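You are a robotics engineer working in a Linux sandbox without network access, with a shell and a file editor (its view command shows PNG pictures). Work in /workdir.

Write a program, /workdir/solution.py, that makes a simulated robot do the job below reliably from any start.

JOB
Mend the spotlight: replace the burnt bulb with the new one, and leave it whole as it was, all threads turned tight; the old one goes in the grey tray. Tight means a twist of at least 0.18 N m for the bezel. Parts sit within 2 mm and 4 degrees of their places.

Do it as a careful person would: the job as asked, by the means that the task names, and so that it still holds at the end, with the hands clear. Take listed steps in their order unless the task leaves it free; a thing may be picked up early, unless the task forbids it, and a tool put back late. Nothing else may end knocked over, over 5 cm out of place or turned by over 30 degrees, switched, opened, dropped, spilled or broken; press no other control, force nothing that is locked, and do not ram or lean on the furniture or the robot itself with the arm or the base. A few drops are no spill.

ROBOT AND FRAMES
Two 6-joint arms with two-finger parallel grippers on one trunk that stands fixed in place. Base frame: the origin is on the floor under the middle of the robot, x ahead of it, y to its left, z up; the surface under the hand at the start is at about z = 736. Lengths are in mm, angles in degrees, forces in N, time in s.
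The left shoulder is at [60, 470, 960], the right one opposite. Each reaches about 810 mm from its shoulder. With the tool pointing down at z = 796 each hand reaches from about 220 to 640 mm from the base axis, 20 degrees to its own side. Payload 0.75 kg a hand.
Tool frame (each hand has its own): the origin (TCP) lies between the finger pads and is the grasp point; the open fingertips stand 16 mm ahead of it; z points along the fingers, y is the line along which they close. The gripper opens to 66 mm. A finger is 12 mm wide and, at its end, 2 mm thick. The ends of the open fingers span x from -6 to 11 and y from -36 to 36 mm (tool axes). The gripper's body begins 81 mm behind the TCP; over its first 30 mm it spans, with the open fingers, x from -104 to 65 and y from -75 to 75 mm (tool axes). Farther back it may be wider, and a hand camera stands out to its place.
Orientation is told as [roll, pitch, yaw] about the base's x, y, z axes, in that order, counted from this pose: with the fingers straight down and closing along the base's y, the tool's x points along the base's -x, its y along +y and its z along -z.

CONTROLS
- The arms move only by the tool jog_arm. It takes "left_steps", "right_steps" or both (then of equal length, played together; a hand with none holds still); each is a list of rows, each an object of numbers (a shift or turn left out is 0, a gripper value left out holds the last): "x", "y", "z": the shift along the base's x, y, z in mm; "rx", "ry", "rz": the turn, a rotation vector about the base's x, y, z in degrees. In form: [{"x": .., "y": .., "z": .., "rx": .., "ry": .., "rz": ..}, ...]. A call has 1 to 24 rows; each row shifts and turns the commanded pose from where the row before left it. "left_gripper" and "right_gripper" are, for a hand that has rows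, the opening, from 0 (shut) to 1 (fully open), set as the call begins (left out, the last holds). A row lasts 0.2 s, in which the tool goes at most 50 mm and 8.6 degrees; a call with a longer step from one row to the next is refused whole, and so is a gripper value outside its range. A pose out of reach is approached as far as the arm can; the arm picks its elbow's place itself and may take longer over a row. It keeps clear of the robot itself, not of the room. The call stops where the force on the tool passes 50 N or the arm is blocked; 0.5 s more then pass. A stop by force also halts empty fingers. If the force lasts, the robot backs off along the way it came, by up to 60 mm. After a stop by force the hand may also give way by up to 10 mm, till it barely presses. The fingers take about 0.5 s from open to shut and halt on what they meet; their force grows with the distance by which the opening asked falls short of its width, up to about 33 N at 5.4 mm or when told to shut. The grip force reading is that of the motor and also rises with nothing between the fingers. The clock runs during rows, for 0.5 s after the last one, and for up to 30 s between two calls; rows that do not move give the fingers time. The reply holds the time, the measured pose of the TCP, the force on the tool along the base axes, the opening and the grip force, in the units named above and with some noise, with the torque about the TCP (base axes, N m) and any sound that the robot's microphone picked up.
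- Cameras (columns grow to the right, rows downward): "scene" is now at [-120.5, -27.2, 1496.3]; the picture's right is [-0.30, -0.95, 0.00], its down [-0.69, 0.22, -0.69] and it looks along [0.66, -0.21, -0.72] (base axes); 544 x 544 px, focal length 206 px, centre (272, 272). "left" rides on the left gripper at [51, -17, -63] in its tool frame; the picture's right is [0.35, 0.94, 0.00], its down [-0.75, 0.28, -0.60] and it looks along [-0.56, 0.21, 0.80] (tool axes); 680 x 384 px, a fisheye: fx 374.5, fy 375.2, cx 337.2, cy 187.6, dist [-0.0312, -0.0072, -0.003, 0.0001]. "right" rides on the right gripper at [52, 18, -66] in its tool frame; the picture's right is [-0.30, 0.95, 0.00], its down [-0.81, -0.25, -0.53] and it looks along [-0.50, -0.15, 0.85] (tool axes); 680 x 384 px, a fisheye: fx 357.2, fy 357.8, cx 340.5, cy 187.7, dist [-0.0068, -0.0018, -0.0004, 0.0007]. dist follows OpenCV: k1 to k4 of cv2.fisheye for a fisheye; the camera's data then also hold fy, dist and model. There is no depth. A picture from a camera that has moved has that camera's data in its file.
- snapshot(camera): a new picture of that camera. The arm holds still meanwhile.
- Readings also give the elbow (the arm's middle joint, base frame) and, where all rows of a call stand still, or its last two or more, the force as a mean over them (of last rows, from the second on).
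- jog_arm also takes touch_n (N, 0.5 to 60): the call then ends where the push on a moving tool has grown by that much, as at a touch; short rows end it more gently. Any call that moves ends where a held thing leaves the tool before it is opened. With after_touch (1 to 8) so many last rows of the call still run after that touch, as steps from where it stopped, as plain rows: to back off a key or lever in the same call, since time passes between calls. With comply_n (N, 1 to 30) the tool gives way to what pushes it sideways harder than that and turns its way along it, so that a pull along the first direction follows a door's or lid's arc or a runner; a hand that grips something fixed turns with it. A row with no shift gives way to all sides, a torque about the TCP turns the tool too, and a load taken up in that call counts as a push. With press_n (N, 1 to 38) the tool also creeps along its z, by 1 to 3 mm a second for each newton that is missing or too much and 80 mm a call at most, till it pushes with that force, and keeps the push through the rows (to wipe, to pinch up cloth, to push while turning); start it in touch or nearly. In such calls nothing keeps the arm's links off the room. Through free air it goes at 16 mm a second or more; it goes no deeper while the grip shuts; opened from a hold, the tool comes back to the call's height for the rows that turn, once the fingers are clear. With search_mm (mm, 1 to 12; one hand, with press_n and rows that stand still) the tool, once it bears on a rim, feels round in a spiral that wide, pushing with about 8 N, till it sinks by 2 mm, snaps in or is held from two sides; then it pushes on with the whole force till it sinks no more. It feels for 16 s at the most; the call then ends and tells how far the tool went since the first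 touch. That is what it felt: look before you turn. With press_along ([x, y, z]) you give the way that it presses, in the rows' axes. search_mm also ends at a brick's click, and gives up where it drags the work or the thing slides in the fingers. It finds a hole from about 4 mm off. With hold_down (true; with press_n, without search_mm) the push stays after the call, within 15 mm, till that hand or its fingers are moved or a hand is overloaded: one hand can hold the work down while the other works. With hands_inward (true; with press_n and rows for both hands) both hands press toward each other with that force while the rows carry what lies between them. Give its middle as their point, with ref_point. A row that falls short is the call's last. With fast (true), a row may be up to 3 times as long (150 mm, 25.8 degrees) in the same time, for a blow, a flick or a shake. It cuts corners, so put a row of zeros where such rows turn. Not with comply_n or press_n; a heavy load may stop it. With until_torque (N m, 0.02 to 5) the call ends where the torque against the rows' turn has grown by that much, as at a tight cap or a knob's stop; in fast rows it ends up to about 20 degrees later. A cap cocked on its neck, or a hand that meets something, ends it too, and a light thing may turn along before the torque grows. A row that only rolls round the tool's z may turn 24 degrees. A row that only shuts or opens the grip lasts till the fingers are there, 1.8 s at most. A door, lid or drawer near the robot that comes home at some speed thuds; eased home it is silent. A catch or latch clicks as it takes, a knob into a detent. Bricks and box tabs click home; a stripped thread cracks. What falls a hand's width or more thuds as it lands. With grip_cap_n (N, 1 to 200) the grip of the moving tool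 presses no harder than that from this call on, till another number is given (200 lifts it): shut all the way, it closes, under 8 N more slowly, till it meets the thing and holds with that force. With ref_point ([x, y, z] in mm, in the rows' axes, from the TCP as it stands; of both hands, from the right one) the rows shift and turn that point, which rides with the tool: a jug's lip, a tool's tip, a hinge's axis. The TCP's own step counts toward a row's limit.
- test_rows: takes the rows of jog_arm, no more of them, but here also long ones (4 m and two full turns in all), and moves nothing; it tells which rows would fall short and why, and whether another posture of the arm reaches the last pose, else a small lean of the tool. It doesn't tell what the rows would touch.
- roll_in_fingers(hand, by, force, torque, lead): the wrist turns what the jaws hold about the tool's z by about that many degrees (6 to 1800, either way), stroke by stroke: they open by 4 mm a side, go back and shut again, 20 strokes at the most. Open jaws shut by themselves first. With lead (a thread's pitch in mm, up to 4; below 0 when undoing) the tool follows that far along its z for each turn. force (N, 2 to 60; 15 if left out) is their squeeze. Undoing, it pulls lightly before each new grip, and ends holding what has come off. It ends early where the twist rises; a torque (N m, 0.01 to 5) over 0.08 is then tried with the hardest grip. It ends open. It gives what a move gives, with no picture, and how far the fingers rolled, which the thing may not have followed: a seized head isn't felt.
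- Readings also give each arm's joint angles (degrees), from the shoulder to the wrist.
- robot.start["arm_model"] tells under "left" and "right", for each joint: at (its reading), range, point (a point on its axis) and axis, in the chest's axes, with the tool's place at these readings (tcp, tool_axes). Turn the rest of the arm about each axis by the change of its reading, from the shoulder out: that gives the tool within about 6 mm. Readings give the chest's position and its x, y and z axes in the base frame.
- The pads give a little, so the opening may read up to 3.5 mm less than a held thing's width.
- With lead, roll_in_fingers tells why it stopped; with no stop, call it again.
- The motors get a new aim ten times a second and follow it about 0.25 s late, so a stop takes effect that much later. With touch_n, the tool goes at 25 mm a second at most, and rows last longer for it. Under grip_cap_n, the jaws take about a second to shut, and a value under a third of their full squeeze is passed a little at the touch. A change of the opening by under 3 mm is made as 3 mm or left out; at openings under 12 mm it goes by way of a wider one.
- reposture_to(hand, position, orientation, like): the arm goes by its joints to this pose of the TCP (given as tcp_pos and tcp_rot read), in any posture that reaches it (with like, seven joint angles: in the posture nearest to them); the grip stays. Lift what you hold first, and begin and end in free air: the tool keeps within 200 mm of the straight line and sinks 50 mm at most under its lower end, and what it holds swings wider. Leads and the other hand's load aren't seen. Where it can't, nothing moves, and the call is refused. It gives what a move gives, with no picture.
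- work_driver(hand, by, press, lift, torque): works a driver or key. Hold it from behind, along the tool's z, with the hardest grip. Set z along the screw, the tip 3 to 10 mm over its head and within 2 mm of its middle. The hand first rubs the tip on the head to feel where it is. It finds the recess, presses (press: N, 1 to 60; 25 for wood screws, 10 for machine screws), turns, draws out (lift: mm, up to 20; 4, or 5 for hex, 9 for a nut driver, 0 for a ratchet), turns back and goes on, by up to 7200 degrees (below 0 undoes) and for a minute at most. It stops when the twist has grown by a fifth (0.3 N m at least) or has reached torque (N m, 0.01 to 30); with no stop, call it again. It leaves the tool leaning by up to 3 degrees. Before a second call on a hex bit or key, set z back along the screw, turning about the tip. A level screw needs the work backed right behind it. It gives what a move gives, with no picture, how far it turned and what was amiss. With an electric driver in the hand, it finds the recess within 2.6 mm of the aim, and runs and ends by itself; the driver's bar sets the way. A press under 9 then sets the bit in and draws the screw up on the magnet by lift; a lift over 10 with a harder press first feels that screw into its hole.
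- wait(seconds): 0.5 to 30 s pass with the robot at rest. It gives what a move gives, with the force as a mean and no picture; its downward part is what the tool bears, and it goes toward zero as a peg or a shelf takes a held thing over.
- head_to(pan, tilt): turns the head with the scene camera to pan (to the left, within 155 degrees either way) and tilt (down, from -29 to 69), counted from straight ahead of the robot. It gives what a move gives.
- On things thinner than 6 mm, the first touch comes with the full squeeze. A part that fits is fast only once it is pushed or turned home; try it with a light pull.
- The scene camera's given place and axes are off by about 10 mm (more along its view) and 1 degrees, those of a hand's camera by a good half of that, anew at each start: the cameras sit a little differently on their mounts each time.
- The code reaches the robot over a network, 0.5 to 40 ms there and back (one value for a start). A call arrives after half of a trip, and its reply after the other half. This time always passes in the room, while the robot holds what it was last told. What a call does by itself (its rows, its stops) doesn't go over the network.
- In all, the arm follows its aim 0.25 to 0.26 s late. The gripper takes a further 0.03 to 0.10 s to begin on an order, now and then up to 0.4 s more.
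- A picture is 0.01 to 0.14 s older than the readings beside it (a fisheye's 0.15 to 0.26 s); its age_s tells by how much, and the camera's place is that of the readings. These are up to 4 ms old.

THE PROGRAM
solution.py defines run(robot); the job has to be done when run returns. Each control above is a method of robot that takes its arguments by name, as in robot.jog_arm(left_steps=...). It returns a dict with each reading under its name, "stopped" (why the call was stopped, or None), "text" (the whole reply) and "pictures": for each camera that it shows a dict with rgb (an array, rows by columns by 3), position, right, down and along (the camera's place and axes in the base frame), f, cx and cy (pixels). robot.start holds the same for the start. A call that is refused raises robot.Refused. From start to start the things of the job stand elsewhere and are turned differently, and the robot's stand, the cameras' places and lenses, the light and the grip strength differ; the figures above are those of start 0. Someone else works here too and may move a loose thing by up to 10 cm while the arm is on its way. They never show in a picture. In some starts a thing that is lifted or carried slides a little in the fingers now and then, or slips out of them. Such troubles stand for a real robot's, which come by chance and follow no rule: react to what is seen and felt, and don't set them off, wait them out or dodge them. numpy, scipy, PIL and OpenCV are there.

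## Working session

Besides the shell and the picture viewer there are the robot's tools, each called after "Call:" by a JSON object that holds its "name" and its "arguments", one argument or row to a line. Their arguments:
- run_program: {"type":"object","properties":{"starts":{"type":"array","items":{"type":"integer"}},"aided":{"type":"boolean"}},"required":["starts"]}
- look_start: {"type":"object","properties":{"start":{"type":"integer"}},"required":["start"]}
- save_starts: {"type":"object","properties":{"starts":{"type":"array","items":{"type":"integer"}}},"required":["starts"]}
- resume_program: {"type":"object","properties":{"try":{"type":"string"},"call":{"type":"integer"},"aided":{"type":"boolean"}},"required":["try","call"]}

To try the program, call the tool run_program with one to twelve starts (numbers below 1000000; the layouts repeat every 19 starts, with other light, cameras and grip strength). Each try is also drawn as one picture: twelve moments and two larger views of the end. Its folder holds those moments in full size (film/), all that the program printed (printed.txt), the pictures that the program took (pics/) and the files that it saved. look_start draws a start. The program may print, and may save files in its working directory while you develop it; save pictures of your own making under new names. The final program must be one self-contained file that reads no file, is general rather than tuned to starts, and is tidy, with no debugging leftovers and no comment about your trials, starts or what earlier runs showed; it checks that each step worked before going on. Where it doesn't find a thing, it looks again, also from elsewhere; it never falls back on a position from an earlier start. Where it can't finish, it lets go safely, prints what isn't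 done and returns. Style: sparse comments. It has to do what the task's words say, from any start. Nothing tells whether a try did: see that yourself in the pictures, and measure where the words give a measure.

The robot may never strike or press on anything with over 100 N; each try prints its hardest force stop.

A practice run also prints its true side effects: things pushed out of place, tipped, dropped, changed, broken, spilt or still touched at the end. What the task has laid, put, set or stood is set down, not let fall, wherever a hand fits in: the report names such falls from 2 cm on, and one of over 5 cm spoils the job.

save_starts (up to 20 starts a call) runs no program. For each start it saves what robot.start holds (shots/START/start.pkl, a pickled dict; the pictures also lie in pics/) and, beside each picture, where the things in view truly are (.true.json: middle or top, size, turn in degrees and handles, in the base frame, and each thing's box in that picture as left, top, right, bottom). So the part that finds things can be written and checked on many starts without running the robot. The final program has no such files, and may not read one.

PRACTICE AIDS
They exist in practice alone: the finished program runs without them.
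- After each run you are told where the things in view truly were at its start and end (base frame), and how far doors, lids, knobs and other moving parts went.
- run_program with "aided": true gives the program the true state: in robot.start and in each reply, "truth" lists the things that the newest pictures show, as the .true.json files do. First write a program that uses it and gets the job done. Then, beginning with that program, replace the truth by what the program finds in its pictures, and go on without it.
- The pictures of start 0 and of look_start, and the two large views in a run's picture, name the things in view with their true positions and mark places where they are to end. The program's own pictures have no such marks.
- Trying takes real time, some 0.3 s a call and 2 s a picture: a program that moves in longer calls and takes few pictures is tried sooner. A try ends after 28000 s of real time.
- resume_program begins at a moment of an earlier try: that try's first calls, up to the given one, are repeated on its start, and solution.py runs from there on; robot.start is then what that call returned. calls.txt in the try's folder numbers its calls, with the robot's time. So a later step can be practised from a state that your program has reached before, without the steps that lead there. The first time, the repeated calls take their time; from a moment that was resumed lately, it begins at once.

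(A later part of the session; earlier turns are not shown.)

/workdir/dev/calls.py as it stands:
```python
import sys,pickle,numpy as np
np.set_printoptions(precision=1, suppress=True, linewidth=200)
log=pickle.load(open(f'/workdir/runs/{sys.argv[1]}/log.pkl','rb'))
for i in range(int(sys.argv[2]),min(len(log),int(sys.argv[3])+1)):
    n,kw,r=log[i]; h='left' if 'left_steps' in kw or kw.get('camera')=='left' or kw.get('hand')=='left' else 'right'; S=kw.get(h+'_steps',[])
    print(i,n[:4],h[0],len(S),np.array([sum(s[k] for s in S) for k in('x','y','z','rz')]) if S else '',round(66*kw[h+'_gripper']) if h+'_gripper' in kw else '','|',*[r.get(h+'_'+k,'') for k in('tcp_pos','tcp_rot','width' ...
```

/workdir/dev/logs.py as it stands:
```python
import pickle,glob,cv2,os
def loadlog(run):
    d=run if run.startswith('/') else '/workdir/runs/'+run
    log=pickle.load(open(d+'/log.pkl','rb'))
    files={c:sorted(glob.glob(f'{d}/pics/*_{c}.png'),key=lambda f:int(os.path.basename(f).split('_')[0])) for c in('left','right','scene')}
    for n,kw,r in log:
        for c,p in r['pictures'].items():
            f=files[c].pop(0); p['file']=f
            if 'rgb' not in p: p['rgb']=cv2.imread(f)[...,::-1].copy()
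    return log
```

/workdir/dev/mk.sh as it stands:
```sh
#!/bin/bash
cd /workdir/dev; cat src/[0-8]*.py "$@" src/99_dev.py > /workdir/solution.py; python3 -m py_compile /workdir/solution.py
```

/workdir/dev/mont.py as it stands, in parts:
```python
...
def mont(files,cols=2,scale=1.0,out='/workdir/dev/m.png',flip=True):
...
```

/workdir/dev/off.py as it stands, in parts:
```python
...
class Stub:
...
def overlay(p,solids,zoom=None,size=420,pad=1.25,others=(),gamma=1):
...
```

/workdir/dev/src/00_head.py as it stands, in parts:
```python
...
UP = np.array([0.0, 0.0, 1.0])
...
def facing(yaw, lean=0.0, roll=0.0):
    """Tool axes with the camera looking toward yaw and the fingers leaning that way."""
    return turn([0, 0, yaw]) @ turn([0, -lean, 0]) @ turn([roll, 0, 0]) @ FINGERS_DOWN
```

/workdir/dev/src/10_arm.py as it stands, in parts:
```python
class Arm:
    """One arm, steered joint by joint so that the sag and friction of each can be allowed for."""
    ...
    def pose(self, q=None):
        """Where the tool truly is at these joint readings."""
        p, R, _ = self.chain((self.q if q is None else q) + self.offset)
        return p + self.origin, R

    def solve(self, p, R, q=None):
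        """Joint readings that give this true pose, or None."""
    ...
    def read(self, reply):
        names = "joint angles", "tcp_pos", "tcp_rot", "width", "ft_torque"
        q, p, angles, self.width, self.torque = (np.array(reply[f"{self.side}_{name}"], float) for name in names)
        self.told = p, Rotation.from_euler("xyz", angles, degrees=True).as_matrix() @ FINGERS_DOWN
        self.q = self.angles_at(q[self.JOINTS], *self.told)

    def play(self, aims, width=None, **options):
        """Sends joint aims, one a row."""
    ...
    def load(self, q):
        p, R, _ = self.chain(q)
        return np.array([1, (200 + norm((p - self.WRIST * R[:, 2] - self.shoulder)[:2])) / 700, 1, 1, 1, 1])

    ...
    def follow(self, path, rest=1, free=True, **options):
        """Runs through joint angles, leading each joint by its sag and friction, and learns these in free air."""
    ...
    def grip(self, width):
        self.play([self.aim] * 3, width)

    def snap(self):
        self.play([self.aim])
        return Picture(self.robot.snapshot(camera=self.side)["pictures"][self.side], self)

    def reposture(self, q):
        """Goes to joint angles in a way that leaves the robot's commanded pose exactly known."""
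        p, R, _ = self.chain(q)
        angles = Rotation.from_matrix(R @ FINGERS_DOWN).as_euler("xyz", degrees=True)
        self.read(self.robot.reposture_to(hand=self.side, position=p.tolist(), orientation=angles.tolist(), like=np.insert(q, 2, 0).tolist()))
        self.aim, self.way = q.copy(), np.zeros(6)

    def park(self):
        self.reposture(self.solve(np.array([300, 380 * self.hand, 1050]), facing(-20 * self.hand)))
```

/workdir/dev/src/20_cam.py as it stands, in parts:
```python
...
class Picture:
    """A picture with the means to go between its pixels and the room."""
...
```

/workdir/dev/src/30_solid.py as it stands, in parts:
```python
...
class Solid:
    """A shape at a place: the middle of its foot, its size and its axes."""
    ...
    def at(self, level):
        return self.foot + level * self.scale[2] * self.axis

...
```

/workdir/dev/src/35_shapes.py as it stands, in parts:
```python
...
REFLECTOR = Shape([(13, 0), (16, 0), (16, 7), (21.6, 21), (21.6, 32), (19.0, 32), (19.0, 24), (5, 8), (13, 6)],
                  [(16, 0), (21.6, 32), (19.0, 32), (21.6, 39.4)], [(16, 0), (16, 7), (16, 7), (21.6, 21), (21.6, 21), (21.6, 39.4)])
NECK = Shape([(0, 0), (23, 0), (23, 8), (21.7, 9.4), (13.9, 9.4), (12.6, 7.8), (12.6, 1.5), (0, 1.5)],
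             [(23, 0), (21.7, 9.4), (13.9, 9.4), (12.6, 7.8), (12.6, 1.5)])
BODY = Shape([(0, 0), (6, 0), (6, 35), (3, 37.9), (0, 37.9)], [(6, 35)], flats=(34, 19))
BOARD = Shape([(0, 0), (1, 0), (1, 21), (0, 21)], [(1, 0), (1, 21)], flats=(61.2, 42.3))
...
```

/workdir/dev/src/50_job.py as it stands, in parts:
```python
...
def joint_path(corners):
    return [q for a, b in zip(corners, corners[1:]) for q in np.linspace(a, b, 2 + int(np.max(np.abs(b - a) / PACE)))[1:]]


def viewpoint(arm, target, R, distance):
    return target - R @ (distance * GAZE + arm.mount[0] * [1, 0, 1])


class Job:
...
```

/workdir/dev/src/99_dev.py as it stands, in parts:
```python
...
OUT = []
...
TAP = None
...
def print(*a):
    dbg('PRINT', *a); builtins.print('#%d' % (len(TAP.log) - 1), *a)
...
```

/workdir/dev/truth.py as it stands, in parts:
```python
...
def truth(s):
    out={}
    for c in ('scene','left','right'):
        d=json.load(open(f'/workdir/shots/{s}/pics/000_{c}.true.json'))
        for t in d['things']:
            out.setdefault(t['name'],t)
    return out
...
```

```bash
cd /workdir/dev && cat > x_noise.py <<'E'


def run(robot):
    arm = Arm(robot, "left"); Arm(robot, "right").park()
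    q = np.array([41, 52, 30, 0, 89.3, 0.9])
    arm.reposture(q)
    def series(tag, n, f):
        out = []
        for i in range(n):
            f(i); out.append(arm.q - arm.aim)
        out = np.array(out)
        for j in (0, 2): OUT.append(f"{tag} J{j} " + " ".join("%.2f" % v for v in out[:, j]))
        OUT.append(f"{tag} sd " + " ".join("%.2f" % v for v in out.std(0)))
    d = np.array([0.5, -0.6, 1.5, 0.5, -1, 0.5])
    series("A", 14, lambda i: arm.play([q - d, q, q + d, q + d]))
    series("D tiny", 16, lambda i: arm.play([arm.aim + 0.001 * d * (-1) ** i] * 2))
    series("E .03", 16, lambda i: arm.play([arm.aim + 0.03 * d * (-1) ** i] * 2))
    series("E .1", 16, lambda i: arm.play([arm.aim + 0.1 * d * (-1) ** i] * 2))
    series("F J6", 16, lambda i: arm.play([arm.aim + np.eye(6)[5] * 5 * (-1) ** i] * 2))
    series("G grip", 16, lambda i: arm.grip(50 + 10 * (-1) ** i))
    series("zero", 16, lambda i: arm.play([arm.aim] * 2))
    series("B", 14, lambda i: (arm.play([q - d]), arm.play(list(np.linspace(q - d, q + d, 21)[1:]) + [q + d])))
    arm.play([q - 3 * d])
    series("C", 30, lambda i: arm.play([q - 2 * d + 0.2 * d * i] * 2))
E
./mk.sh x_noise.py
```

```text
(no output)
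```

Call:
{"name": "run_program", "arguments": {
  "starts": [0],
  "aided": true
}}

```text
start 0: the program ran to its end; ended at 226 s after 171 calls; force stops 0; side effects: none; picture: runs/021_start0/film.png
truly, at the start (base frame, mm): new bulb middle [372.0, 52.0, 750.0], turned -159.0 degrees; reflector middle [479.0, 91.0, 813.0], turned -76.0 degrees; lens middle [479.0, 91.0, 834.0], turned -76.0 degrees; bezel middle [479.0, 91.0, 811.0], turned -76.0 degrees; grey tray top [508.0, -63.0, 740.0], turned -92.0 degrees; lamp body middle [479.0, 91.0, 766.0], turned -76.0 degrees; red plug middle [332.0, 324.0, 743.0], turned -76.0 degrees; black plug middle [292.0, 319.0, 743.0], turned -76.0 degrees; white plug middle [368.0, 345.0, 743.0], turned -76.0 degrees; yellow plug middle [406.0, 361.0, 743.0], turned -76.0 degrees; blue plug middle [447.0, 359.0, 743.0], turned -76.0 degrees; lamp leaflet middle [642.0, 138.0, 860.0], turned -80.0 degrees; terminal block middle [415.0, -238.0, 754.0], turned -76.0 degrees; scrap tray middle [508.0, -63.0, 748.0], turned -92.0 degrees; terminal block middle [440.0, -277.0, 754.0], turned -58.0 degrees; terminal block middle [539.0, -192.0, 754.0], turned -98.0 degrees
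truly, at the end (base frame, mm): new bulb middle [372.0, 52.0, 750.0], turned -159.0 degrees; reflector middle [479.0, 91.0, 813.0], turned -76.0 degrees; lens middle [479.0, 91.0, 834.0], turned -76.0 degrees; bezel middle [479.0, 91.0, 811.0], turned -76.0 degrees; grey tray top [508.0, -63.0, 740.0], turned -92.0 degrees; lamp body middle [479.0, 91.0, 766.0], turned -76.0 degrees; lamp leaflet middle [642.0, 138.0, 860.0], turned -80.0 degrees; scrap tray middle [508.0, -63.0, 748.0], turned -92.0 degrees; terminal block middle [539.0, -192.0, 754.0], turned -98.0 degrees; terminal block middle [411.0, -342.0, 754.0], turned -54.0 degrees; terminal block middle [410.0, -424.0, 754.0], turned -38.0 degrees; blue plug middle [447.0, 359.0, 743.0], turned -76.0 degrees; terminal block middle [440.0, -277.0, 754.0], turned -58.0 degrees; terminal block middle [415.0, -238.0, 754.0], turned -76.0 degrees; red plug middle [332.0, 324.0, 743.0], turned -76.0 degrees; white plug middle [368.0, 345.0, 743.0], turned -76.0 degrees
cpu 1 real 101 []
```

```bash
cd /workdir/dev && cat ../runs/021_start0/dbg.txt | cut -c1-420
```

```text
A J0 -0.08 -0.07 -0.12 -0.03 -0.10 -0.08 -0.26 -0.18 -0.24 -0.18 -0.18 -0.27 -0.19 -0.14
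A J2 0.69 -0.53 0.21 1.27 0.12 0.57 0.79 0.49 1.10 2.00 0.49 0.66 2.28 0.70
A sd 0.07 0.09 0.70 0.10 0.44 0.14
D tiny J0 -0.14 -0.14 -0.14 -0.14 -0.14 -0.14 -0.14 -0.14 -0.14 -0.14 -0.14 -0.14 -0.14 -0.14 -0.14 -0.14
D tiny J2 0.70 0.70 0.70 0.70 0.70 0.70 0.70 0.70 0.70 0.70 0.70 0.70 0.70 0.70 0.70 0.70
D tiny sd 0.00 0.00 0.00 0.00 0.00 0.00
E .03 J0 -0.16 -0.12 -0.14 -0.09 -0.11 -0.08 -0.10 -0.08 -0.06 -0.05 -0.05 -0.06 -0.08 -0.06 -0.08 -0.06
E .03 J2 0.65 0.80 0.75 0.80 0.75 0.87 0.83 0.91 1.04 1.09 1.22 2.02 1.98 2.03 1.98 2.01
E .03 sd 0.03 0.01 0.54 0.21 0.41 0.03
E .1 J0 -0.11 -0.06 -0.11 -0.06 -0.11 -0.06 -0.11 -0.06 -0.11 -0.06 -0.11 -0.06 -0.11 -0.05 -0.10 -0.05
E .1 J2 1.86 2.01 1.86 2.01 1.86 2.01 1.86 2.01 1.86 2.01 1.86 2.01 1.86 1.84 1.70 1.80
E .1 sd 0.02 0.03 0.09 0.02 0.05 0.02
F J6 J0 -0.07 -0.07 -0.06 -0.06 -0.09 -0.05 -0.04 -0.05 -0.04 -0.04 -0.06 -0.05 -0.05 -0.04 -0.07 -0.05
F J6 J2 1.61 2.00 1.96 1.92 1.07 1.68 1.67 1.66 1.62 1.70 1.60 1.99 1.49 1.60 1.83 1.54
F J6 sd 0.01 0.01 0.23 0.04 0.24 0.24
G grip J0 -0.05 -0.05 -0.04 -0.04 -0.05 -0.05 -0.05 -0.05 -0.05 -0.05 -0.05 -0.05 -0.05 -0.05 -0.05 -0.05
G grip J2 1.73 0.78 0.74 1.51 1.52 1.52 1.52 1.52 1.52 1.52 1.52 1.52 1.52 1.52 1.52 1.52
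G grip sd 0.00 0.01 0.26 0.00 0.23 0.00
zero J0 -0.05 -0.05 -0.05 -0.05 -0.05 -0.05 -0.05 -0.05 -0.05 -0.05 -0.05 -0.05 -0.05 -0.05 -0.05 -0.05
zero J2 1.52 1.52 1.52 1.52 1.52 1.52 1.52 1.52 1.52 1.52 1.52 1.52 1.52 1.52 1.52 1.52
zero sd 0.00 0.00 0.00 0.00 0.00 0.00
B J0 -0.19 -0.12 -0.14 -0.13 -0.17 -0.04 -0.08 -0.05 0.02 -0.11 -0.00 -0.07 -0.10 -0.00
B J2 1.59 1.81 2.01 3.15 3.19 2.50 3.47 3.68 3.71 4.39 3.97 4.52 5.30 5.20
B sd 0.06 0.22 1.14 0.10 0.73 0.21
C J0 -0.06 -0.12 -0.02 -0.12 -0.15 -0.17 -0.12 -0.14 -0.12 -0.06 -0.15 -0.15 -0.12 0.02 -0.05 -0.03 -0.00 -0.06 -0.05 -0.08 -0.14 -0.13 -0.09 -0.11 -0.18 -0.13 -0.13 -0.10 -0.01 0.01
C J2 6.39 6.00 5.71 5.32 5.00 4.71 4.68 5.13 4.86 5.45 5.31 5.51 5.27 5.46 5.52 5.24 4.91 4.61 4.18 3.83 3.93 4.81 4.70 5.21 4.91 4.59 4.62 4.49 4.31 4.89
C sd 0.05 0.78 0.56 0.12 0.31 0.12
```

```bash
cd /workdir/dev && python3 - <<'E'
import pickle
log=pickle.load(open('/workdir/runs/019_start0/log.pkl','rb'))
rows=log[157][1]['left_steps']
print([round(r['z'],1) for r in rows])
open('x_rep.py','w').write(f'''

def run(robot):
    rows={rows!r}
    for a,b in ((0,10),(10,12),(12,13),(13,14),(14,15),(15,16),(16,17),(17,20)):
        r=robot.jog_arm(left_steps=rows[a:b])
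        robot.snapshot(camera="left")
        if r["stopped"]: break
''')
E
./mk.sh x_rep.py
```

```text
[-4.8, -0.0, -0.0, 0.0, 21.1, 0.1, -0.0, -0.1, -0.0, 0.0, 0.1, -0.0, 0.0, -0.1, -0.0, 0.0, 0.1, -0.0, 0.0, 0.0]
```

Call:
{"name": "resume_program", "arguments": {
  "try": "019_start0",
  "call": 156,
  "aided": true
}}

```text
start 0: the program ran to its end; ended at 310 s after 16 calls; force stops 0; side effects: sl bezel is still touched; picture: runs/022_start0/film.png
truly, at the start (base frame, mm): new bulb middle [372.0, 52.0, 750.0], turned -159.0 degrees; reflector middle [479.0, 91.0, 813.0], turned -76.0 degrees; lens middle [479.0, 91.0, 834.0], turned -76.0 degrees; bezel middle [479.0, 91.0, 811.0], turned -76.0 degrees; grey tray top [508.0, -63.0, 740.0], turned -92.0 degrees; lamp body middle [479.0, 91.0, 766.0], turned -76.0 degrees; red plug middle [332.0, 324.0, 743.0], turned -76.0 degrees; black plug middle [292.0, 319.0, 743.0], turned -76.0 degrees; white plug middle [368.0, 345.0, 743.0], turned -76.0 degrees; yellow plug middle [406.0, 361.0, 743.0], turned -76.0 degrees; blue plug middle [447.0, 359.0, 743.0], turned -76.0 degrees; lamp leaflet middle [642.0, 138.0, 860.0], turned -80.0 degrees; terminal block middle [415.0, -238.0, 754.0], turned -76.0 degrees; scrap tray middle [508.0, -63.0, 748.0], turned -92.0 degrees; terminal block middle [440.0, -277.0, 754.0], turned -58.0 degrees; terminal block middle [539.0, -192.0, 754.0], turned -98.0 degrees
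truly, at the end (base frame, mm): new bulb middle [372.0, 52.0, 750.0], turned -159.0 degrees; reflector middle [481.0, 92.0, 814.0], turned -75.0 degrees; lens middle [482.0, 92.0, 834.0], turned -76.0 degrees; bezel middle [481.0, 92.0, 819.0], turned -174.0 degrees; grey tray top [508.0, -63.0, 740.0], turned -92.0 degrees; lamp body middle [480.0, 91.0, 767.0], turned -76.0 degrees; lamp leaflet middle [642.0, 138.0, 860.0], turned -80.0 degrees; scrap tray middle [508.0, -63.0, 748.0], turned -92.0 degrees; blue plug middle [447.0, 359.0, 743.0], turned -76.0 degrees; red plug middle [332.0, 324.0, 743.0], turned -76.0 degrees; white plug middle [368.0, 345.0, 743.0], turned -76.0 degrees; yellow plug middle [406.0, 361.0, 743.0], turned -76.0 degrees; terminal block middle [539.0, -192.0, 754.0], turned -98.0 degrees; terminal block middle [411.0, -342.0, 754.0], turned -54.0 degrees; terminal block middle [410.0, -424.0, 754.0], turned -38.0 degrees; black plug middle [292.0, 319.0, 743.0], turned -76.0 degrees
cpu 0 real 17 []
```

```bash
cd /workdir/dev && ls ../runs | tail -1; python3 calls.py $(ls ../runs | tail -1) 0 20 bezel "lamp body" | grep -v snap | cut -c1-400
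```

```text
022_start0
0 star r 0   | [302.3, -379.1, 1044.3] [-0.4, 1.2, 19.8] 66.0 [11.4, 5.5, 4.0] -0.02  [('bezel', [482.0, 88.0, 822.0], 0), ('lamp body', [480.0, 91.0, 766.0], 0)]
1 jog_ l 10 [ 0.4 -0.4 16.3 40. ]  | [480.4, 92.1, 850.9] [-1.2, 1.5, 5.5] 57.1 [6.0, -5.5, -4.8] -0.01  [('bezel', [480.0, 91.0, 820.0], 3), ('lamp body', [478.0, 92.0, 766.0], 0)]
3 jog_ l 2 [-0.   0.   0.1  8. ]  | [480.4, 92.4, 851.4] [-0.9, 1.7, 13.4] 57.1 [16.7, -14.3, -3.7] -0.02  [('bezel', [480.0, 92.0, 820.0], 3), ('lamp body', [478.0, 92.0, 766.0], 0)]
5 jog_ l 1 [ 0. -0.  0.  4.]  | [480.4, 92.4, 851.4] [-0.8, 1.7, 17.4] 57.1 [12.1, -11.3, -4.1] -0.02  [('bezel', [480.0, 92.0, 820.0], 3), ('lamp body', [478.0, 92.0, 766.0], 0)]
7 jog_ l 1 [-0.   0.1 -0.1  4. ]  | [480.5, 92.5, 851.4] [-0.7, 1.8, 21.6] 57.1 [13.0, -10.6, -4.2] -0.01  [('bezel', [480.0, 92.0, 820.0], 3), ('lamp body', [478.0, 92.0, 766.0], 0)]
9 jog_ l 1 [ 0.  0. -0.  4.]  | [480.4, 92.6, 851.4] [-0.5, 1.8, 25.8] 57.1 [-0.1, -0.1, -5.6] -0.03  [('bezel', [480.0, 92.0, 820.0], 3), ('lamp body', [478.0, 91.0, 766.0], 0)]
11 jog_ l 1 [ 0. -0.  0.  4.]  | [480.3, 93.0, 851.4] [-0.3, 1.9, 29.3] 57.1 [-0.9, 1.1, -6.3] -0.02  [('bezel', [480.0, 92.0, 820.0], 3), ('lamp body', [478.0, 91.0, 766.0], 0)]
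13 jog_ l 1 [-0.   0.   0.1  4. ]  | [481.4, 91.8, 854.8] [-0.5, 1.8, 33.5] 57.1 [8.8, -7.1, -2.4] -0.06  [('bezel', [481.0, 91.0, 823.0], 3), ('lamp body', [478.0, 91.0, 766.0], 0)]
15 jog_ l 3 [ 0. -0.  0.  8.]  | [481.1, 92.7, 851.2] [-0.2, 1.8, 41.5] 57.1 [3.0, -2.2, -5.0] -0.08  [('bezel', [481.0, 92.0, 819.0], 1), ('lamp body', [480.0, 91.0, 767.0], 1)]
```

```bash
cd /workdir/dev && cut -c1-170 ../runs/019_start4/dbg.txt | grep -E "plan|neck|entry|deep|seat|wiggle|heights|stop|step|END|hold|run |gripped|undone" | head -120
```

```text
#86 gripped [ 0.5 -0.1 -1.7] [-0.2  0.1  0.4] w 52.5 Tz -0.01
#88 undone [ 473.7 -118.2  842.2]  w 52.5 Tz -0.11
#99 gripped [-1.1 -0.7  0.8] [-0.5  0.3 -0.1] w 53.4 Tz 0.0
#101 undone [ 474.7 -119.5  846.3]  w 53.1 Tz -0.11
#109 gripped [-0.6 -0.5 -0.8] [-0.1  0.6 -0.2] w 52.5 Tz 0.04
#111 undone [ 474.5 -120.   845.5]  w 52.5 Tz -0.09
#118 gripped [ 0.3 -0.6 -0.7] [0.2 0.1 0.3] w 53.1 Tz 0.02
#120 undone [ 472.5 -119.1  846.3]  w 53.1 Tz -0.07
#127 gripped [ 0.2 -0.3 -1.5] [-0.2  0.  -0.1] w 52.2 Tz 0.07
#129 undone [ 472.2 -118.7  846.4]  w 52.2 Tz -0.04
#136 gripped [-0.1 -1.5 -0.2] [-0.3 -0.   0.2] w 53.4 Tz 0.03
#138 undone [ 473.  -119.7  848.3]  w 53.4 Tz 0.01
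#145 gripped [-0.  -1.1  0.3] [ 0.1 -0.2  0.2] w 52.5 Tz 0.04
#147 undone [ 471.8 -119.2  847.7]  w 52.5 Tz -0.05
#155 heights [2.1 3.1 4.  4.8 5.9 6.1 5.9] [-1.9 -1.   0.4]
#161 plan bezel 1.5 ('right', 8, 40, array([381.5, -34. , 746.2]))
#175 hold same bezel [380.  -34.5 766.2] d [-0.3 -0.5 -0.1] tilt 0.2 m 0.61 err [1.3 1.6 1.4] tt 0 
#175 hold free bezel [380.1 -34.  766.4] d [-0.2  0.   0.1] tilt 0.4 m 0.84 err [1.3 2.  1.6] tt 0 
#178 hold same bezel [381.5 -32.7 766.2] d [ 0.  -0.3 -0.2] tilt 0.3 m 0.84 err [0.8 2.3 1.4] tt 0 
#178 hold free bezel [381.5 -32.7 766.2] d [ 0.  -0.3 -0.2] tilt 0.3 m 0.84 err [0.8 2.3 1.4] tt 0 
#180 seat [-0.2  0.5  1. ] [ 0.2 -0.1 -0. ] w 53.1 Tz 0.02
#201 plan reflector 0.9 ('right', 8, 40, array([ 462.5, -253. ,  746.2]))
#217 hold same reflector [ 462.3 -252.6  766.1] d [-0.2 -0.  -0.5] tilt 0.3 m 0.46 err [-5.3  0.5  2. ] tt 1 
#217 hold free reflector [ 464.1 -252.9  764.7] d [ 1.7 -0.4 -1.8] tilt 1.4 m 0.56 err [-3.7  0.4  0.6] tt 1 
#220 hold same reflector [ 461.1 -253.3  764.7] d [-0.2 -0.3 -0.3] tilt 0.3 m 0.59 err [-3.4 -0.1  0.6] tt 1 
#220 hold free reflector [ 461.  -253.   764.9] d [-0.3 -0.1 -0.1] tilt 1.4 m 0.59 err [-3.6 -0.2  0.8] tt 1 
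#222 seat [ 1.5  0.9 -0. ] [ 0.2 -0.3  0.1] w 42.0 Tz 0.01
#243 plan burnt bulb 1.82 ('right', 0, 40, array([ 346.4, -227.4,  750.2]))
#258 hold same burnt bulb [ 346.3 -228.8  770.3] d [ 0.1 -0.  -0.2] tilt 0.0 m 0.63 err [-3.2  3.3  1.8] tt 0 
#258 hold free burnt bulb [ 346.5 -228.6  770.1] d [ 0.2  0.2 -0.3] tilt 0.5 m 0.65 err [-3.1  3.5  1.6] tt 0 
#260 seat [-0.3  0.2  1. ] [ 0.1 -0.2 -0. ] w 22.2 Tz 0.04
#282 plan new bulb 5.59 ('right', 8, -9, array([ 472.7, -119.2,  785.5]))
#288 neck [0.6 0.6 0. ] 0.68 true [-0.3 -0.4]
#302 hold same new bulb [ 472.9 -119.2  812.4] d [ 0.1 -0.3 -0.3] tilt 0.3 m 0.72 err [-0.7  0.   0.9] tt 0 
#302 hold free new bulb [ 473.  -119.2  811.8] d [ 0.1 -0.3 -0.9] tilt 0.8 m 0.79 err [-0.5  0.1  0.3] tt 0 
#305 entry [-0.1  0.2  2.7] [-0.2 -0.  -0. ] w 22.2 Tz 0.03
#306 seat [0.8 0.5 0.7] [ 0.  -0.2  0.1] w 22.2 Tz 0.07
#324 plan reflector 0.7 ('right', 8, 28, array([ 473.3, -118.5,  801.2]))
#330 neck [ 0.5  0.4 -0.2] 0.59 true [-0.7  0. ]
#344 hold same reflector [ 472.7 -119.5  824.9] d [-0.2 -0.2 -0.4] tilt 0.5 m 0.43 err [-0.8 -1.2  0.8] tt 1 
#344 hold free reflector [ 479.7 -114.3  818.1] d [ 6.9  5.1 -7.1] tilt 6.9 m 0.42 err [ 5.   2.4 -6.1] tt 1 
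#347 entry [-0.  -0.2  2.4] [ 0.  -0.2 -0.1] w 42.3 Tz -0.06
#348 seat [ 0.2 -0.3  0.8] [ 0.  -0.2  0. ] w 42.3 Tz 0.01
#366 plan bezel 0.5 ('right', 8, 54, array([ 473.8, -118.1,  789.3]))
#373 neck [0.6 0.2 0.4] 0.5 true [-0.1  0.2]
#389 hold same bezel [ 474.1 -117.7  864.1] d [ 0.  -0.1 -0.1] tilt 0.1 m 0.51 err [-1.4 -0.5  1.3] tt 0 
#389 hold free bezel [ 474.6 -117.4  864.3] d [0.5 0.2 0.2] tilt 0.2 m 0.82 err [-1.  -0.4  1.5] tt 0 
#392 hold same bezel [ 474.8 -117.8  865.8] d [ 0.1 -0.4 -0.3] tilt 0.2 m 0.81 err [-0.9 -1.6  0.9] tt 0 
#392 hold free bezel [ 474.8 -117.8  865.7] d [ 0.1 -0.4 -0.3] tilt 0.2 m 0.81 err [-0.9 -1.6  0.9] tt 0 
#395 entry [-0.2  0.3  3.3] [ 0.4  0.2 -0. ] w 53.1 Tz 0.02
#397 deep [ 0.7 -0.2  5.5] [-0.3  0.3  0.3] w 53.1 Tz 0.03
#398 seat [1.5 1.1 0.8] [ 0.1 -0.2  0. ] w 53.1 Tz 0.1
#420 gripped [-0.6 -0.4 -0.5] [-0.5  0.3  0.1] w 52.5 Tz 0.03
#421 run -38.44 0.11
#422 run 5.49 0.07
#423 run 49.6 0.12
#424 run 87.31 0.08
#433 gripped [-0.2  0.1 -0.7] [ 0.1 -0.4  0. ] w 53.1 Tz 0.06
#434 run -38.22 0.09
#435 run 5.87 0.03
#436 run 49.57 0.04
#437 run 87.29 0.04
#446 gripped [-0.1  0.   0.6] [-0.1 -0.4  0.2] w 52.8 Tz -0.05
#447 run -38.42 0.12
#448 run 5.62 0.04
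#449 run 49.52 0.01
#450 run 87.58 0.05
#457 gripped [-0.4  0.6  2. ] [ 0.3 -0.3  0.6] w 52.8 Tz 0.05
#458 run -38.97 0.11
#459 run 5.29 0.07
#460 run 49.1 0.07
#461 run 86.57 0.05
#468 gripped [-0.9  0.9  2. ] [ 0.2 -0.   0.3] w 53.1 Tz 0.03
#469 run -38.69 0.07
#470 run 5.52 0.05
#471 run 49.41 0.1
#472 run 86.97 0.05
#480 gripped [1.  0.2 1. ] [ 0.4 -0.2  0.3] w 52.5 Tz 0.01
#481 run -38.48 0.02
#482 run 1.3 1.09
#483 step 1.6 1.4
#494 END bezel level [-0.6 -0.4  0.2] 0.2
```

```bash
cd /workdir && ls shots | sort -n | tr '\n' ' '; ls shots/25 shots/25/pics; cat dev/gn.py; cat dev/mont.py
```

```text
0 1 2 3 4 5 6 7 8 9 10 11 12 13 14 15 16 17 18 19 25 29 31 35 38 44 48 50 54 57 63 shots/25:
pics
start.pkl

shots/25/pics:
000_left.json
000_left.png
000_left.true.json
000_right.json
000_right.png
000_right.true.json
000_scene.json
000_scene.png
000_scene.true.json
from off import *
def prof_fit(make,x0,sets,prior,iters=8,tilt=0.0,verbose=True,reach=1.5):
    """sets: list of [solid, pictures, others]; make(x)->Shape.  joint GN on profile + feet"""
    x=np.array(x0,float); n=len(x)
    for it in range(iters):
        sh=make(x); N=n+6*len(sets); H=np.zeros((N,N)); g=np.zeros(N); hits=cnt=0
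        H[:n,:n]+=np.diag(1/np.array(prior,float)**2); g[:n]-=(x-x0)/np.array(prior,float)**2
        drims=[(make(x+.01*e).rims-sh.rims)/.01 for e in np.eye(n)]; dwalls=[(make(x+.01*e).walls-sh.walls)/.01 for e in np.eye(n)]
        stats={}
        for k,S in enumerate(sets):
            s=S[0]=Solid(sh,S[0].foot,S[0].scale,S[0].axis); sl=slice(n+6*k,n+6*k+6)
            H[sl,sl]+=np.diag(np.r_[[1e-2]*3,[1/(tilt+1e-4)**2]*3])
            for p in S[1]:
                pts,tan=s.edges(p,S[2])
                if len(pts)<5: continue
                px,nn=across(p,pts,tan); span=max(2,reach*0.75**it*p.focal[0]/norm(s.middle-p.place)); off,clear=nearest_edges(p,px,nn,span)
                slope=np.array([np.sum((p.project(pts+d)-px)*nn,1) for d in .1*np.eye(3)]).T*10
                L=s.local(pts); rz=np.c_[norm(L[:,:2]),L[:,2]]; out=unit(L*[1,1,0])@s.frame.T
                srz=np.c_[np.sum(slope*out,1),slope@s.axis]*s.scale
                J=np.zeros((len(pts),N)); J[:,sl]=np.c_[slope,np.radians(np.cross(pts-s.foot,slope))]
                for i in range(len(pts)):
                    if abs(tan[i]@s.axis)<1e-3:
                        j=norm(sh.rims-rz[i]).argmin(); key=('rim',j); J[i,:n]=[d[j]@srz[i] for d in drims]
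                    else:
                        t=np.clip((rz[i,1]-sh.walls[:,0,1])/(sh.walls[:,1,1]-sh.walls[:,0,1]),0,1); j=norm(sh.walls[:,0]+t[:,None]*(sh.walls[:,1]-sh.walls[:,0])-rz[i]).argmin(); key=('wall',j)
                        J[i,:n]=[(d[j,0]*(1-t[j])+d[j,1]*t[j])@srz[i] for d in dwalls]
                    stats.setdefault(key,[]).append(clear[i]*np.exp(-(off[i]/1.6)**2))
                w=clear/(1+(off/(.6*span))**2)**2/span**2
                H+=J.T*w@J; g+=J.T*w@off
        st=np.linalg.solve(H,g); x+=st[:n]
        for k,S in enumerate(sets): S[0]=S[0].changed(np.r_[st[n+6*k:n+6*k+6],0])
    if verbose: print(x,'sd',np.sqrt(np.diag(np.linalg.inv(H)))[:n]); print({f'{a}{b}':(len(v),round(float(np.mean(v)),2)) for (a,b),v in sorted(stats.items())})
    return x
if __name__=='__main__':
    B=[];U=[];TT=[]
    for run,h in (('009_start0','left'),('009_start16','left'),('009_start13','right'),('004_start6','left'),('004_start6','right'),('004_start1','left'),('004_start1','right')):
        arm,P,T=calibrated(run,h); TT.append(T)
        for name,sh,L in (('bezel',BEZEL,B),('new bulb',BULB,U)):
            t=T[name]; f=np.r_[t['centre'][:2],t['foot_top_z'][0]]; Q=near(P,np.array(t['centre']),12); k=(T['lamp body']['size'][0]+T['bezel']['size'][2]+T['bezel']['size'][0])/(97+63.1+55)
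            s=fit(Solid(sh,f,k),Q[:8],(12,12,8)); L.append([s,Q,()])
    def bez(x):
        r0,r1,z1,r2,h,r3,z4=x
        return Shape('bezel',[(23.5,0),(r0,0),(r1,z1),(r2,h),(r3,h),(r3,z4),(23.5,z4)],[(r0,0),(r1,z1),(r2,h),(r3,h),(r3,z4)],[(r0,0),(r1,z1)])
    prof_fit(bez,[26.5,27.3,60,25.5,63.1,20,58],B,[2]*7)
    def bulb(x):
        r0,z0,z1,r2,h=x
        return Shape('bulb',[(0,0),(10,0),(r0,z0),(r0,z1),(r2,h),(0,h)],[(r0,z0),(r0,z1),(r2,h)],[(r0,z0),(r0,z1)])
    prof_fit(bulb,[12,2,21,10,23],U,[2,.01,2,2,2])
    for b,u,T in zip(B,U,TT): print((b[0].foot-u[0].foot)[2],T['bezel']['foot_top_z'][0]-T['new bulb']['foot_top_z'][0])
    ims=[]
    for L in (B,U):
        for S in L[:3:2]: ims+=[overlay(p,S[0],size=380) for p in S[1][:8:2]]
    mont(ims,4)
import sys,cv2,numpy as np,glob,os
def mont(files,cols=2,scale=1.0,out='/workdir/dev/m.png',flip=True):
    ims=[]
    for f in files:
        im=cv2.imread(f) if isinstance(f,str) else f
        if flip and im.shape[:2]==(384,680): im=im[::-1,::-1].copy()
        im=cv2.resize(im,None,fx=scale,fy=scale,interpolation=cv2.INTER_CUBIC if scale>1 else cv2.INTER_AREA)
        if isinstance(f,str): cv2.putText(im,f.replace('runs/','').replace('pics/','')[-40:],(3,14),0,0.45,(0,255,255),1)
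        ims.append(im)
    H=max(i.shape[0] for i in ims);W=max(i.shape[1] for i in ims)
    rows=-(-len(ims)//cols); M=np.zeros((rows*H,cols*W,3),np.uint8)
    for k,i in enumerate(ims): M[k//cols*H:k//cols*H+i.shape[0],k%cols*W:k%cols*W+i.shape[1]]=i
    cv2.imwrite(out,M)
if __name__=='__main__':
    mont(sys.argv[3:],int(sys.argv[1]),float(sys.argv[2]))
```

Call:
{"name": "save_starts", "arguments": {
  "starts": [100,101,102,103,104,105,106,107,108,109,110,111,112,113,114,115,116,117,118,119]
}}

```text
shots/100: start.pkl, pics/000_scene.true.json, pics/000_right.true.json, pics/000_left.true.json
shots/101: start.pkl, pics/000_scene.true.json, pics/000_right.true.json, pics/000_left.true.json
shots/102: start.pkl, pics/000_scene.true.json, pics/000_right.true.json, pics/000_left.true.json
shots/103: start.pkl, pics/000_scene.true.json, pics/000_right.true.json, pics/000_left.true.json
shots/104: start.pkl, pics/000_scene.true.json, pics/000_right.true.json, pics/000_left.true.json
shots/105: start.pkl, pics/000_scene.true.json, pics/000_right.true.json, pics/000_left.true.json
shots/106: start.pkl, pics/000_scene.true.json, pics/000_right.true.json, pics/000_left.true.json
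shots/107: start.pkl, pics/000_scene.true.json, pics/000_right.true.json, pics/000_left.true.json
shots/108: start.pkl, pics/000_scene.true.json, pics/000_right.true.json, pics/000_left.true.json
shots/109: start.pkl, pics/000_scene.true.json, pics/000_right.true.json, pics/000_left.true.json
shots/110: start.pkl, pics/000_scene.true.json, pics/000_right.true.json, pics/000_left.true.json
shots/111: start.pkl, pics/000_scene.true.json, pics/000_right.true.json, pics/000_left.true.json
shots/112: start.pkl, pics/000_scene.true.json, pics/000_right.true.json, pics/000_left.true.json
shots/113: start.pkl, pics/000_scene.true.json, pics/000_right.true.json, pics/000_left.true.json
shots/114: start.pkl, pics/000_scene.true.json, pics/000_right.true.json, pics/000_left.true.json
shots/115: start.pkl, pics/000_scene.true.json, pics/000_right.true.json, pics/000_left.true.json
shots/116: start.pkl, pics/000_scene.true.json, pics/000_right.true.json, pics/000_left.true.json
shots/117: start.pkl, pics/000_scene.true.json, pics/000_right.true.json, pics/000_left.true.json
shots/118: start.pkl, pics/000_scene.true.json, pics/000_right.true.json, pics/000_left.true.json
shots/119: start.pkl, pics/000_scene.true.json, pics/000_right.true.json, pics/000_left.true.json
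```

```bash
cd /workdir && python3 - <<'E'
import json,glob,os
rows=[]
for d in sorted(os.listdir('shots'),key=lambda s:(int(s)%19,int(s))):
    T={}
    for f in glob.glob(f'shots/{d}/pics/*.true.json'):
        j=json.load(open(f)); j=j if isinstance(j,list) else j.get('things') or list(j.values())[0]
        for t in j: T[t['name']]=t
    g=lambda n:[int(v) for v in T[n]['centre'][:2]] if n in T else None
    print(int(d)%19,d,'lamp',g('lamp body'),'bulb',g('new bulb'),T.get('new bulb',{}).get('tilt'),'tray',g('scrap tray'))
E
```

```text
0 0 lamp [479, 91] bulb [372, 52] 0 tray [508, -63]
0 19 lamp [479, 91] bulb [372, 52] 0 tray [508, -63]
0 38 lamp [479, 91] bulb [372, 52] 0 tray [508, -63]
0 57 lamp [479, 91] bulb [372, 52] 0 tray [508, -63]
0 114 lamp [479, 91] bulb [372, 52] 0 tray [508, -63]
1 1 lamp [476, 52] bulb [561, -29] 0 tray [399, -17]
1 115 lamp [476, 52] bulb [561, -29] 0 tray [399, -17]
2 2 lamp [482, 199] bulb [372, 289] 0 tray [436, 34]
2 116 lamp [482, 199] bulb [372, 289] 0 tray [436, 34]
3 3 lamp [472, -68] bulb [410, 137] 0 tray [432, -193]
3 117 lamp [472, -68] bulb [410, 137] 0 tray [432, -193]
4 4 lamp [460, -106] bulb [318, -128] 0 tray [339, -221]
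4 118 lamp [460, -106] bulb [318, -128] 0 tray [339, -221]
5 5 lamp [478, -83] bulb [443, -165] 0 tray [363, -167]
5 100 lamp [478, -83] bulb [443, -165] 0 tray [363, -167]
5 119 lamp [478, -82] bulb [443, -165] 0 tray [363, -167]
6 6 lamp [447, 14] bulb [394, 144] 0 tray [415, -114]
6 25 lamp [447, 14] bulb [394, 145] 0 tray [415, -114]
6 44 lamp [447, 14] bulb [394, 144] 0 tray [415, -114]
6 63 lamp [447, 14] bulb [394, 145] 0 tray [415, -114]
6 101 lamp [447, 14] bulb [394, 145] 0 tray [415, -114]
7 7 lamp [487, 110] bulb [381, 63] 0 tray [476, -32]
7 102 lamp [487, 110] bulb [381, 63] 0 tray [476, -32]
8 8 lamp [471, 45] bulb [539, 157] 0 tray [381, -10]
8 103 lamp [471, 44] bulb [539, 157] 0 tray [381, -10]
9 9 lamp [470, -120] bulb [568, 10] 0 tray [351, -234]
9 104 lamp [470, -120] bulb [568, 10] 0 tray [351, -234]
10 10 lamp [517, 84] bulb [447, 103] 0 tray [418, -22]
10 29 lamp [517, 84] bulb [447, 103] 0 tray [418, -22]
10 48 lamp [517, 84] bulb [447, 103] 0 tray [418, -22]
10 105 lamp [517, 84] bulb [447, 103] 0 tray [418, -22]
11 11 lamp [499, -94] bulb [488, 61] 0 tray [406, -217]
11 106 lamp [499, -94] bulb [488, 61] 0 tray [406, -217]
12 12 lamp [474, -41] bulb None None tray [380, -152]
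12 31 lamp [474, -40] bulb [556, -114] 0 tray [380, -152]
12 50 lamp [474, -41] bulb [556, -114] 0 tray [380, -152]
12 107 lamp [474, -41] bulb [556, -114] 0 tray [380, -152]
13 13 lamp [478, -47] bulb [492, 75] 0 tray [461, -172]
13 108 lamp [478, -47] bulb [492, 75] 0 tray [461, -172]
14 14 lamp [446, 73] bulb [486, 194] 0 tray [345, 186]
14 109 lamp [446, 73] bulb [486, 194] 0 tray [345, 186]
15 15 lamp [462, 50] bulb [330, 134] 0 tray [442, -74]
15 110 lamp [462, 50] bulb [330, 134] 0 tray [442, -74]
16 16 lamp [467, 129] bulb [381, 80] 0 tray [480, -5]
16 35 lamp [467, 129] bulb [381, 80] 0 tray [480, -5]
16 54 lamp [467, 129] bulb [381, 80] 0 tray [480, -4]
16 111 lamp [467, 129] bulb [381, 80] 0 tray [480, -5]
17 17 lamp [438, 110] bulb [358, 57] 0 tray [486, 7]
17 112 lamp [438, 110] bulb [358, 57] 0 tray [486, 7]
18 18 lamp [460, -151] bulb [457, -259] 0 tray [379, -29]
18 113 lamp [460, -151] bulb [457, -259] 0 tray [379, -29]
```

```bash
cd /workdir/dev && cat >> off.py <<'E'
def whole(run):
    S=pickle.load(open(f'/workdir/runs/{run}/state.pkl','rb')); log=loadlog(run); A={h:Arm(Stub(log[0][2]),h) for h in('left','right')}; P={}; T={}
    for h,a in A.items(): a.offset,a.mount,a.origin=S['arms'][h]
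    for i,(n,kw,r) in enumerate(log):
        for t in r.get('truth') or []: T[t['name']]=t
        for h,a in A.items():
            if h+'_tcp_pos' in r: a.read(r)
        if n=='snapshot' and kw['camera'] in A:
            p=P[i]=Picture(r['pictures'][kw['camera']],A[kw['camera']]); p.truth=dict(T); p.call=i
    return A,P,S
E
cat > t11.py <<'E'
from off import *
ims=[]
for run in('019_start4','019_start13'):
    A,P,S=whole(run)
    F=[f for f in S['fits'] if f[2]=='reflector' and f[1] in('confirm','hold free')]
    print([(f[0],round(f[6],2)) for f in F])
    f=[f for f in F if f[1]=='confirm' and f[3][2]<760][0]; s=Solid(REFLECTOR,*f[3:6]); cs=[c for c in P if c<=f[0]][-3:]
    ims+=[overlay(P[c],s,size=400) for c in cs]
    f=F[0]; ims+=[overlay(P[f[0]],Solid(REFLECTOR,*f[3:6]),size=400)]
    print({k:P[cs[0]].truth[k] for k in('reflector','lens')},s.scale)
mont(ims,4)
E
python3 t11.py
```

```text
[(204, np.float64(0.55)), (213, np.float64(0.49)), (217, np.float64(0.56)), (220, np.float64(0.59)), (234, np.float64(0.54)), (237, np.float64(0.51)), (276, np.float64(0.49)), (321, np.float64(0.53)), (333, np.float64(0.55)), (340, np.float64(0.49)), (344, np.float64(0.42)), (360, np.float64(0.55)), (373, np.float64(0.52))]
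{'reflector': {'name': 'reflector', 'centre': [453.0, -240.0, 760.0], 'size': [43.0, 43.0, 32.0], 'yaw': -128.0, 'tilt': 0, 'foot_top_z': [745.0, 776.0]}, 'lens': {'name': 'lens', 'centre': [453.0, -240.0, 779.0], 'size': [43.0, 43.0, 17.0], 'yaw': -127.0, 'tilt': 0, 'foot_top_z': [770.0, 787.0]}} [0.99 0.99 0.99]
[(269, np.float64(0.45)), (276, np.float64(0.42)), (280, np.float64(0.52)), (294, np.float64(0.53)), (297, 0.0), (300, np.float64(0.58)), (331, 0.0), (334, np.float64(0.58)), (396, 0.0), (399, np.float64(0.55)), (412, np.float64(0.48)), (419, np.float64(0.49))]
{'reflector': {'name': 'reflector', 'centre': [356.0, 62.0, 747.0], 'size': [42.0, 42.0, 30.0], 'yaw': -65.0, 'tilt': 0, 'foot_top_z': [731.0, 762.0]}, 'lens': {'name': 'lens', 'centre': [356.0, 63.0, 764.0], 'size': [42.0, 42.0, 16.0], 'yaw': -65.0, 'tilt': 0, 'foot_top_z': [756.0, 772.0]}} [0.94 0.94 0.94]
```

View /workdir/dev/m.png

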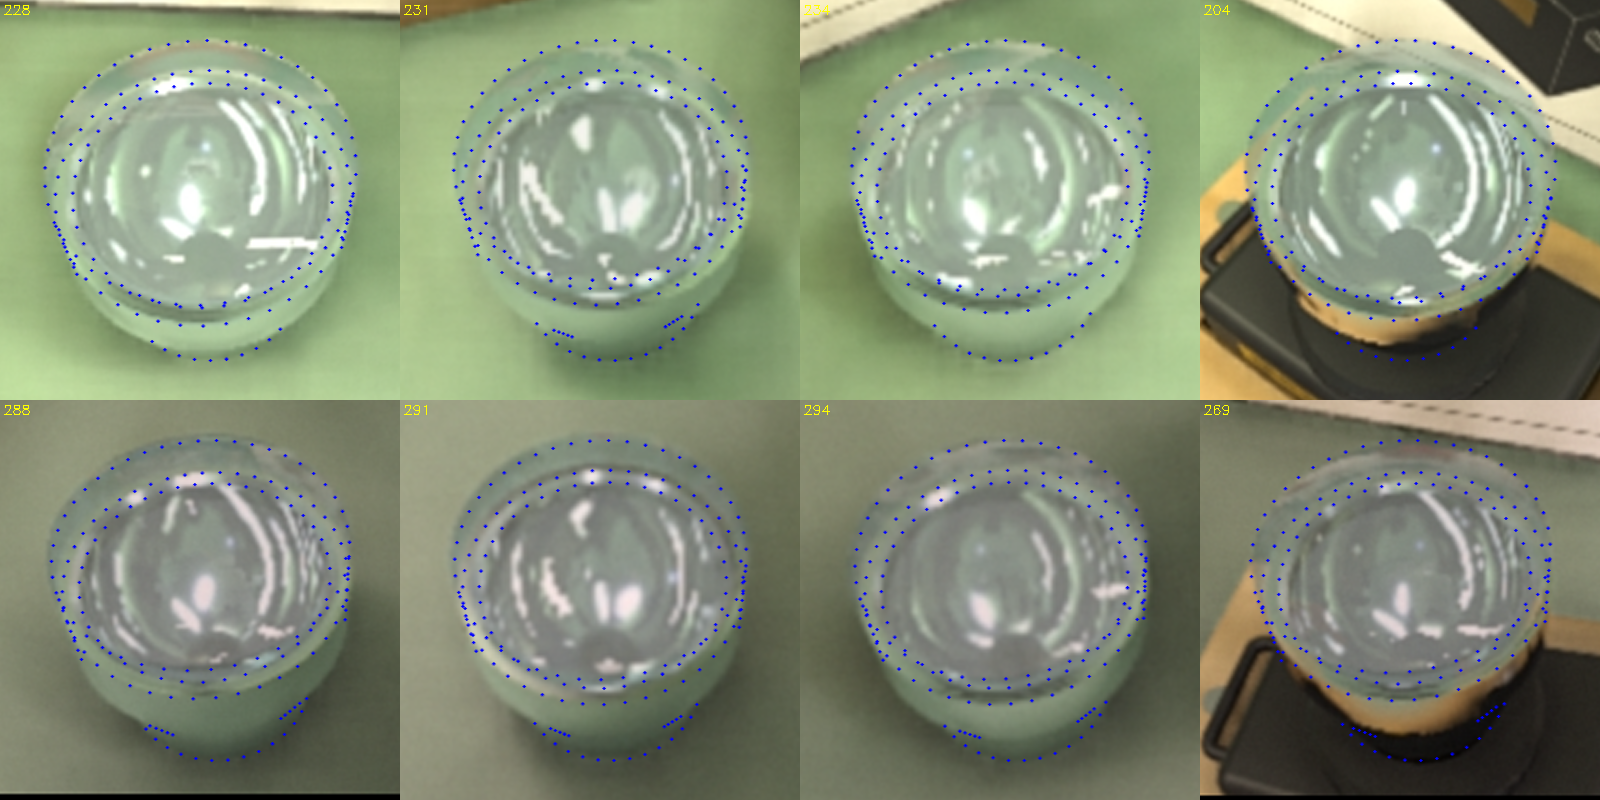

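```bash
cd /workdir/dev && cat > x_side.py <<'E'


def resumed(robot):
    job = Job(robot)
    for a in job.arms:
        a.offset, a.mount, a.origin = STATE["arms"][a.side]
    TAP.job = job; TAP.shift = STATE["shift"]
    job.fixed = [Solid(s, *f) for s, f in zip((BOARD, BODY), STATE["fixed"])]; job.neck = Solid(NECK, *STATE["fixed"][2])
    return job

def run(robot):
    for side in ("left", "right"):
        robot.start["pictures"][side] = robot.snapshot(camera=side)["pictures"][side]
    job = resumed(robot); arm = job.arms[1]
    p, R = arm.pose()
    arm.reposture(arm.solve(np.array([380, -220, 950.]), facing(30)))
    for target in (np.array([464, -252, 765.]), job.neck.at(5)):
        for yaw, lean, d in ((-20, 45, 150), (10, 50, 150), (0, 35, 140), (-40, 25, 140), (20, 20, 140), (70, 30, 150), (50, 10, 140), (0, -10, 140), (40, -25, 160)):
            R = facing(yaw, lean); p = viewpoint(arm, target, R, d); p[2] = max(p[2], 835)
            q = arm.solve(p, R); up = arm.solve(p + 80 * UP, R)
            if q is not None and up is not None:
                arm.follow(joint_path([arm.q, up, q])); arm.snap(); arm.follow(joint_path([arm.q, up]))
E
python3 - <<'E'
import pickle
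open('/workdir/dev/x_state.py','w').write('\nimport pickle\nSTATE=pickle.loads(%r)\n'%pickle.dumps({k:v for k,v in pickle.load(open('/workdir/runs/019_start4/state.pkl','rb')).items() if k!='fits'}))
E
./mk.sh x_state.py x_side.py; python3 calls.py 019_start4 283 289
```

```text
283 jog_ r 22 [159.3  57.  -17.2 -49.3]  | [443.6, -112.2, 837.9] [1.6, 4.6, -3.8] 66.0 [-7.3, -4.4, 2.8] 0.06  
284 jog_ r 1 [0. 0. 0. 0.]  | [443.6, -112.2, 837.8] [1.6, 4.6, -3.8] 66.0 [-7.2, -4.9, 2.6] 0.02  
285 snap r 0   |       
286 jog_ r 16 [15.  -9.6 22.4 80.1]  | [455.3, -124.0, 841.3] [4.3, -1.4, 75.9] 66.0 [16.9, 15.1, -3.1] -0.04  
287 jog_ r 1 [0. 0. 0. 0.]  | [455.3, -124.0, 841.3] [4.3, -1.4, 75.9] 66.0 [16.6, 14.8, -3.6] -0.02  
288 snap r 0   |       
289 jog_ r 21 [-139.2  -10.8  -61.2  -91.6]  | [322.5, -132.8, 803.8] [0.7, -4.0, -15.4] 66.0 [2.7, 2.9, 6.2] -0.06  
```

Call:
{"name": "resume_program", "arguments": {
  "try": "019_start4",
  "call": 287,
  "aided": true
}}

```text
start 4: the program ran to its end; ended at 598 s after 72 calls; force stops 0; side effects: none; picture: runs/024_start4/film.png
truly, at the start (base frame, mm): new bulb middle [318.0, -128.0, 757.0], turned -94.0 degrees; reflector middle [460.0, -106.0, 816.0], turned -101.0 degrees; lens middle [460.0, -106.0, 834.0], turned -101.0 degrees; bezel middle [460.0, -106.0, 815.0], turned 127.0 degrees; grey tray top [339.0, -221.0, 748.0], turned -107.0 degrees; black plug middle [385.0, 179.0, 752.0], turned -101.0 degrees; red plug middle [424.0, 167.0, 752.0], turned -101.0 degrees; white plug middle [465.0, 171.0, 752.0], turned -101.0 degrees; lamp body middle [460.0, -106.0, 772.0], turned -101.0 degrees; yellow plug middle [506.0, 171.0, 752.0], turned -101.0 degrees; scrap tray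 middle [339.0, -221.0, 757.0], turned -107.0 degrees; terminal block middle [282.0, -375.0, 764.0], turned -102.0 degrees; blue plug middle [543.0, 151.0, 752.0], turned -101.0 degrees; terminal block middle [315.0, -430.0, 764.0], turned -73.0 degrees; terminal block middle [388.0, -442.0, 764.0], turned -88.0 degrees; terminal block middle [232.0, -401.0, 764.0], turned -138.0 degrees
truly, at the end (base frame, mm): new bulb middle [318.0, -128.0, 757.0], turned -94.0 degrees; reflector middle [453.0, -240.0, 760.0], turned -128.0 degrees; lens middle [453.0, -240.0, 779.0], turned -127.0 degrees; bezel middle [365.0, -24.0, 776.0], turned -123.0 degrees; burnt bulb middle [335.0, -218.0, 761.0], turned -102.0 degrees; grey tray top [339.0, -221.0, 748.0], turned -107.0 degrees; lamp body middle [459.0, -106.0, 772.0], turned -101.0 degrees; lamp leaflet middle [622.0, -132.0, 869.0], turned -98.0 degrees; scrap tray middle [339.0, -221.0, 757.0], turned -107.0 degrees; blue plug middle [543.0, 151.0, 752.0], turned -101.0 degrees; red plug middle [424.0, 167.0, 752.0], turned -101.0 degrees; white plug middle [465.0, 171.0, 752.0], turned -101.0 degrees; yellow plug middle [506.0, 171.0, 752.0], turned -101.0 degrees; black plug middle [385.0, 179.0, 752.0], turned -101.0 degrees; terminal block middle [282.0, -375.0, 764.0], turned -102.0 degrees; terminal block middle [388.0, -442.0, 764.0], turned -88.0 degrees
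cpu 1 real 66 []
```

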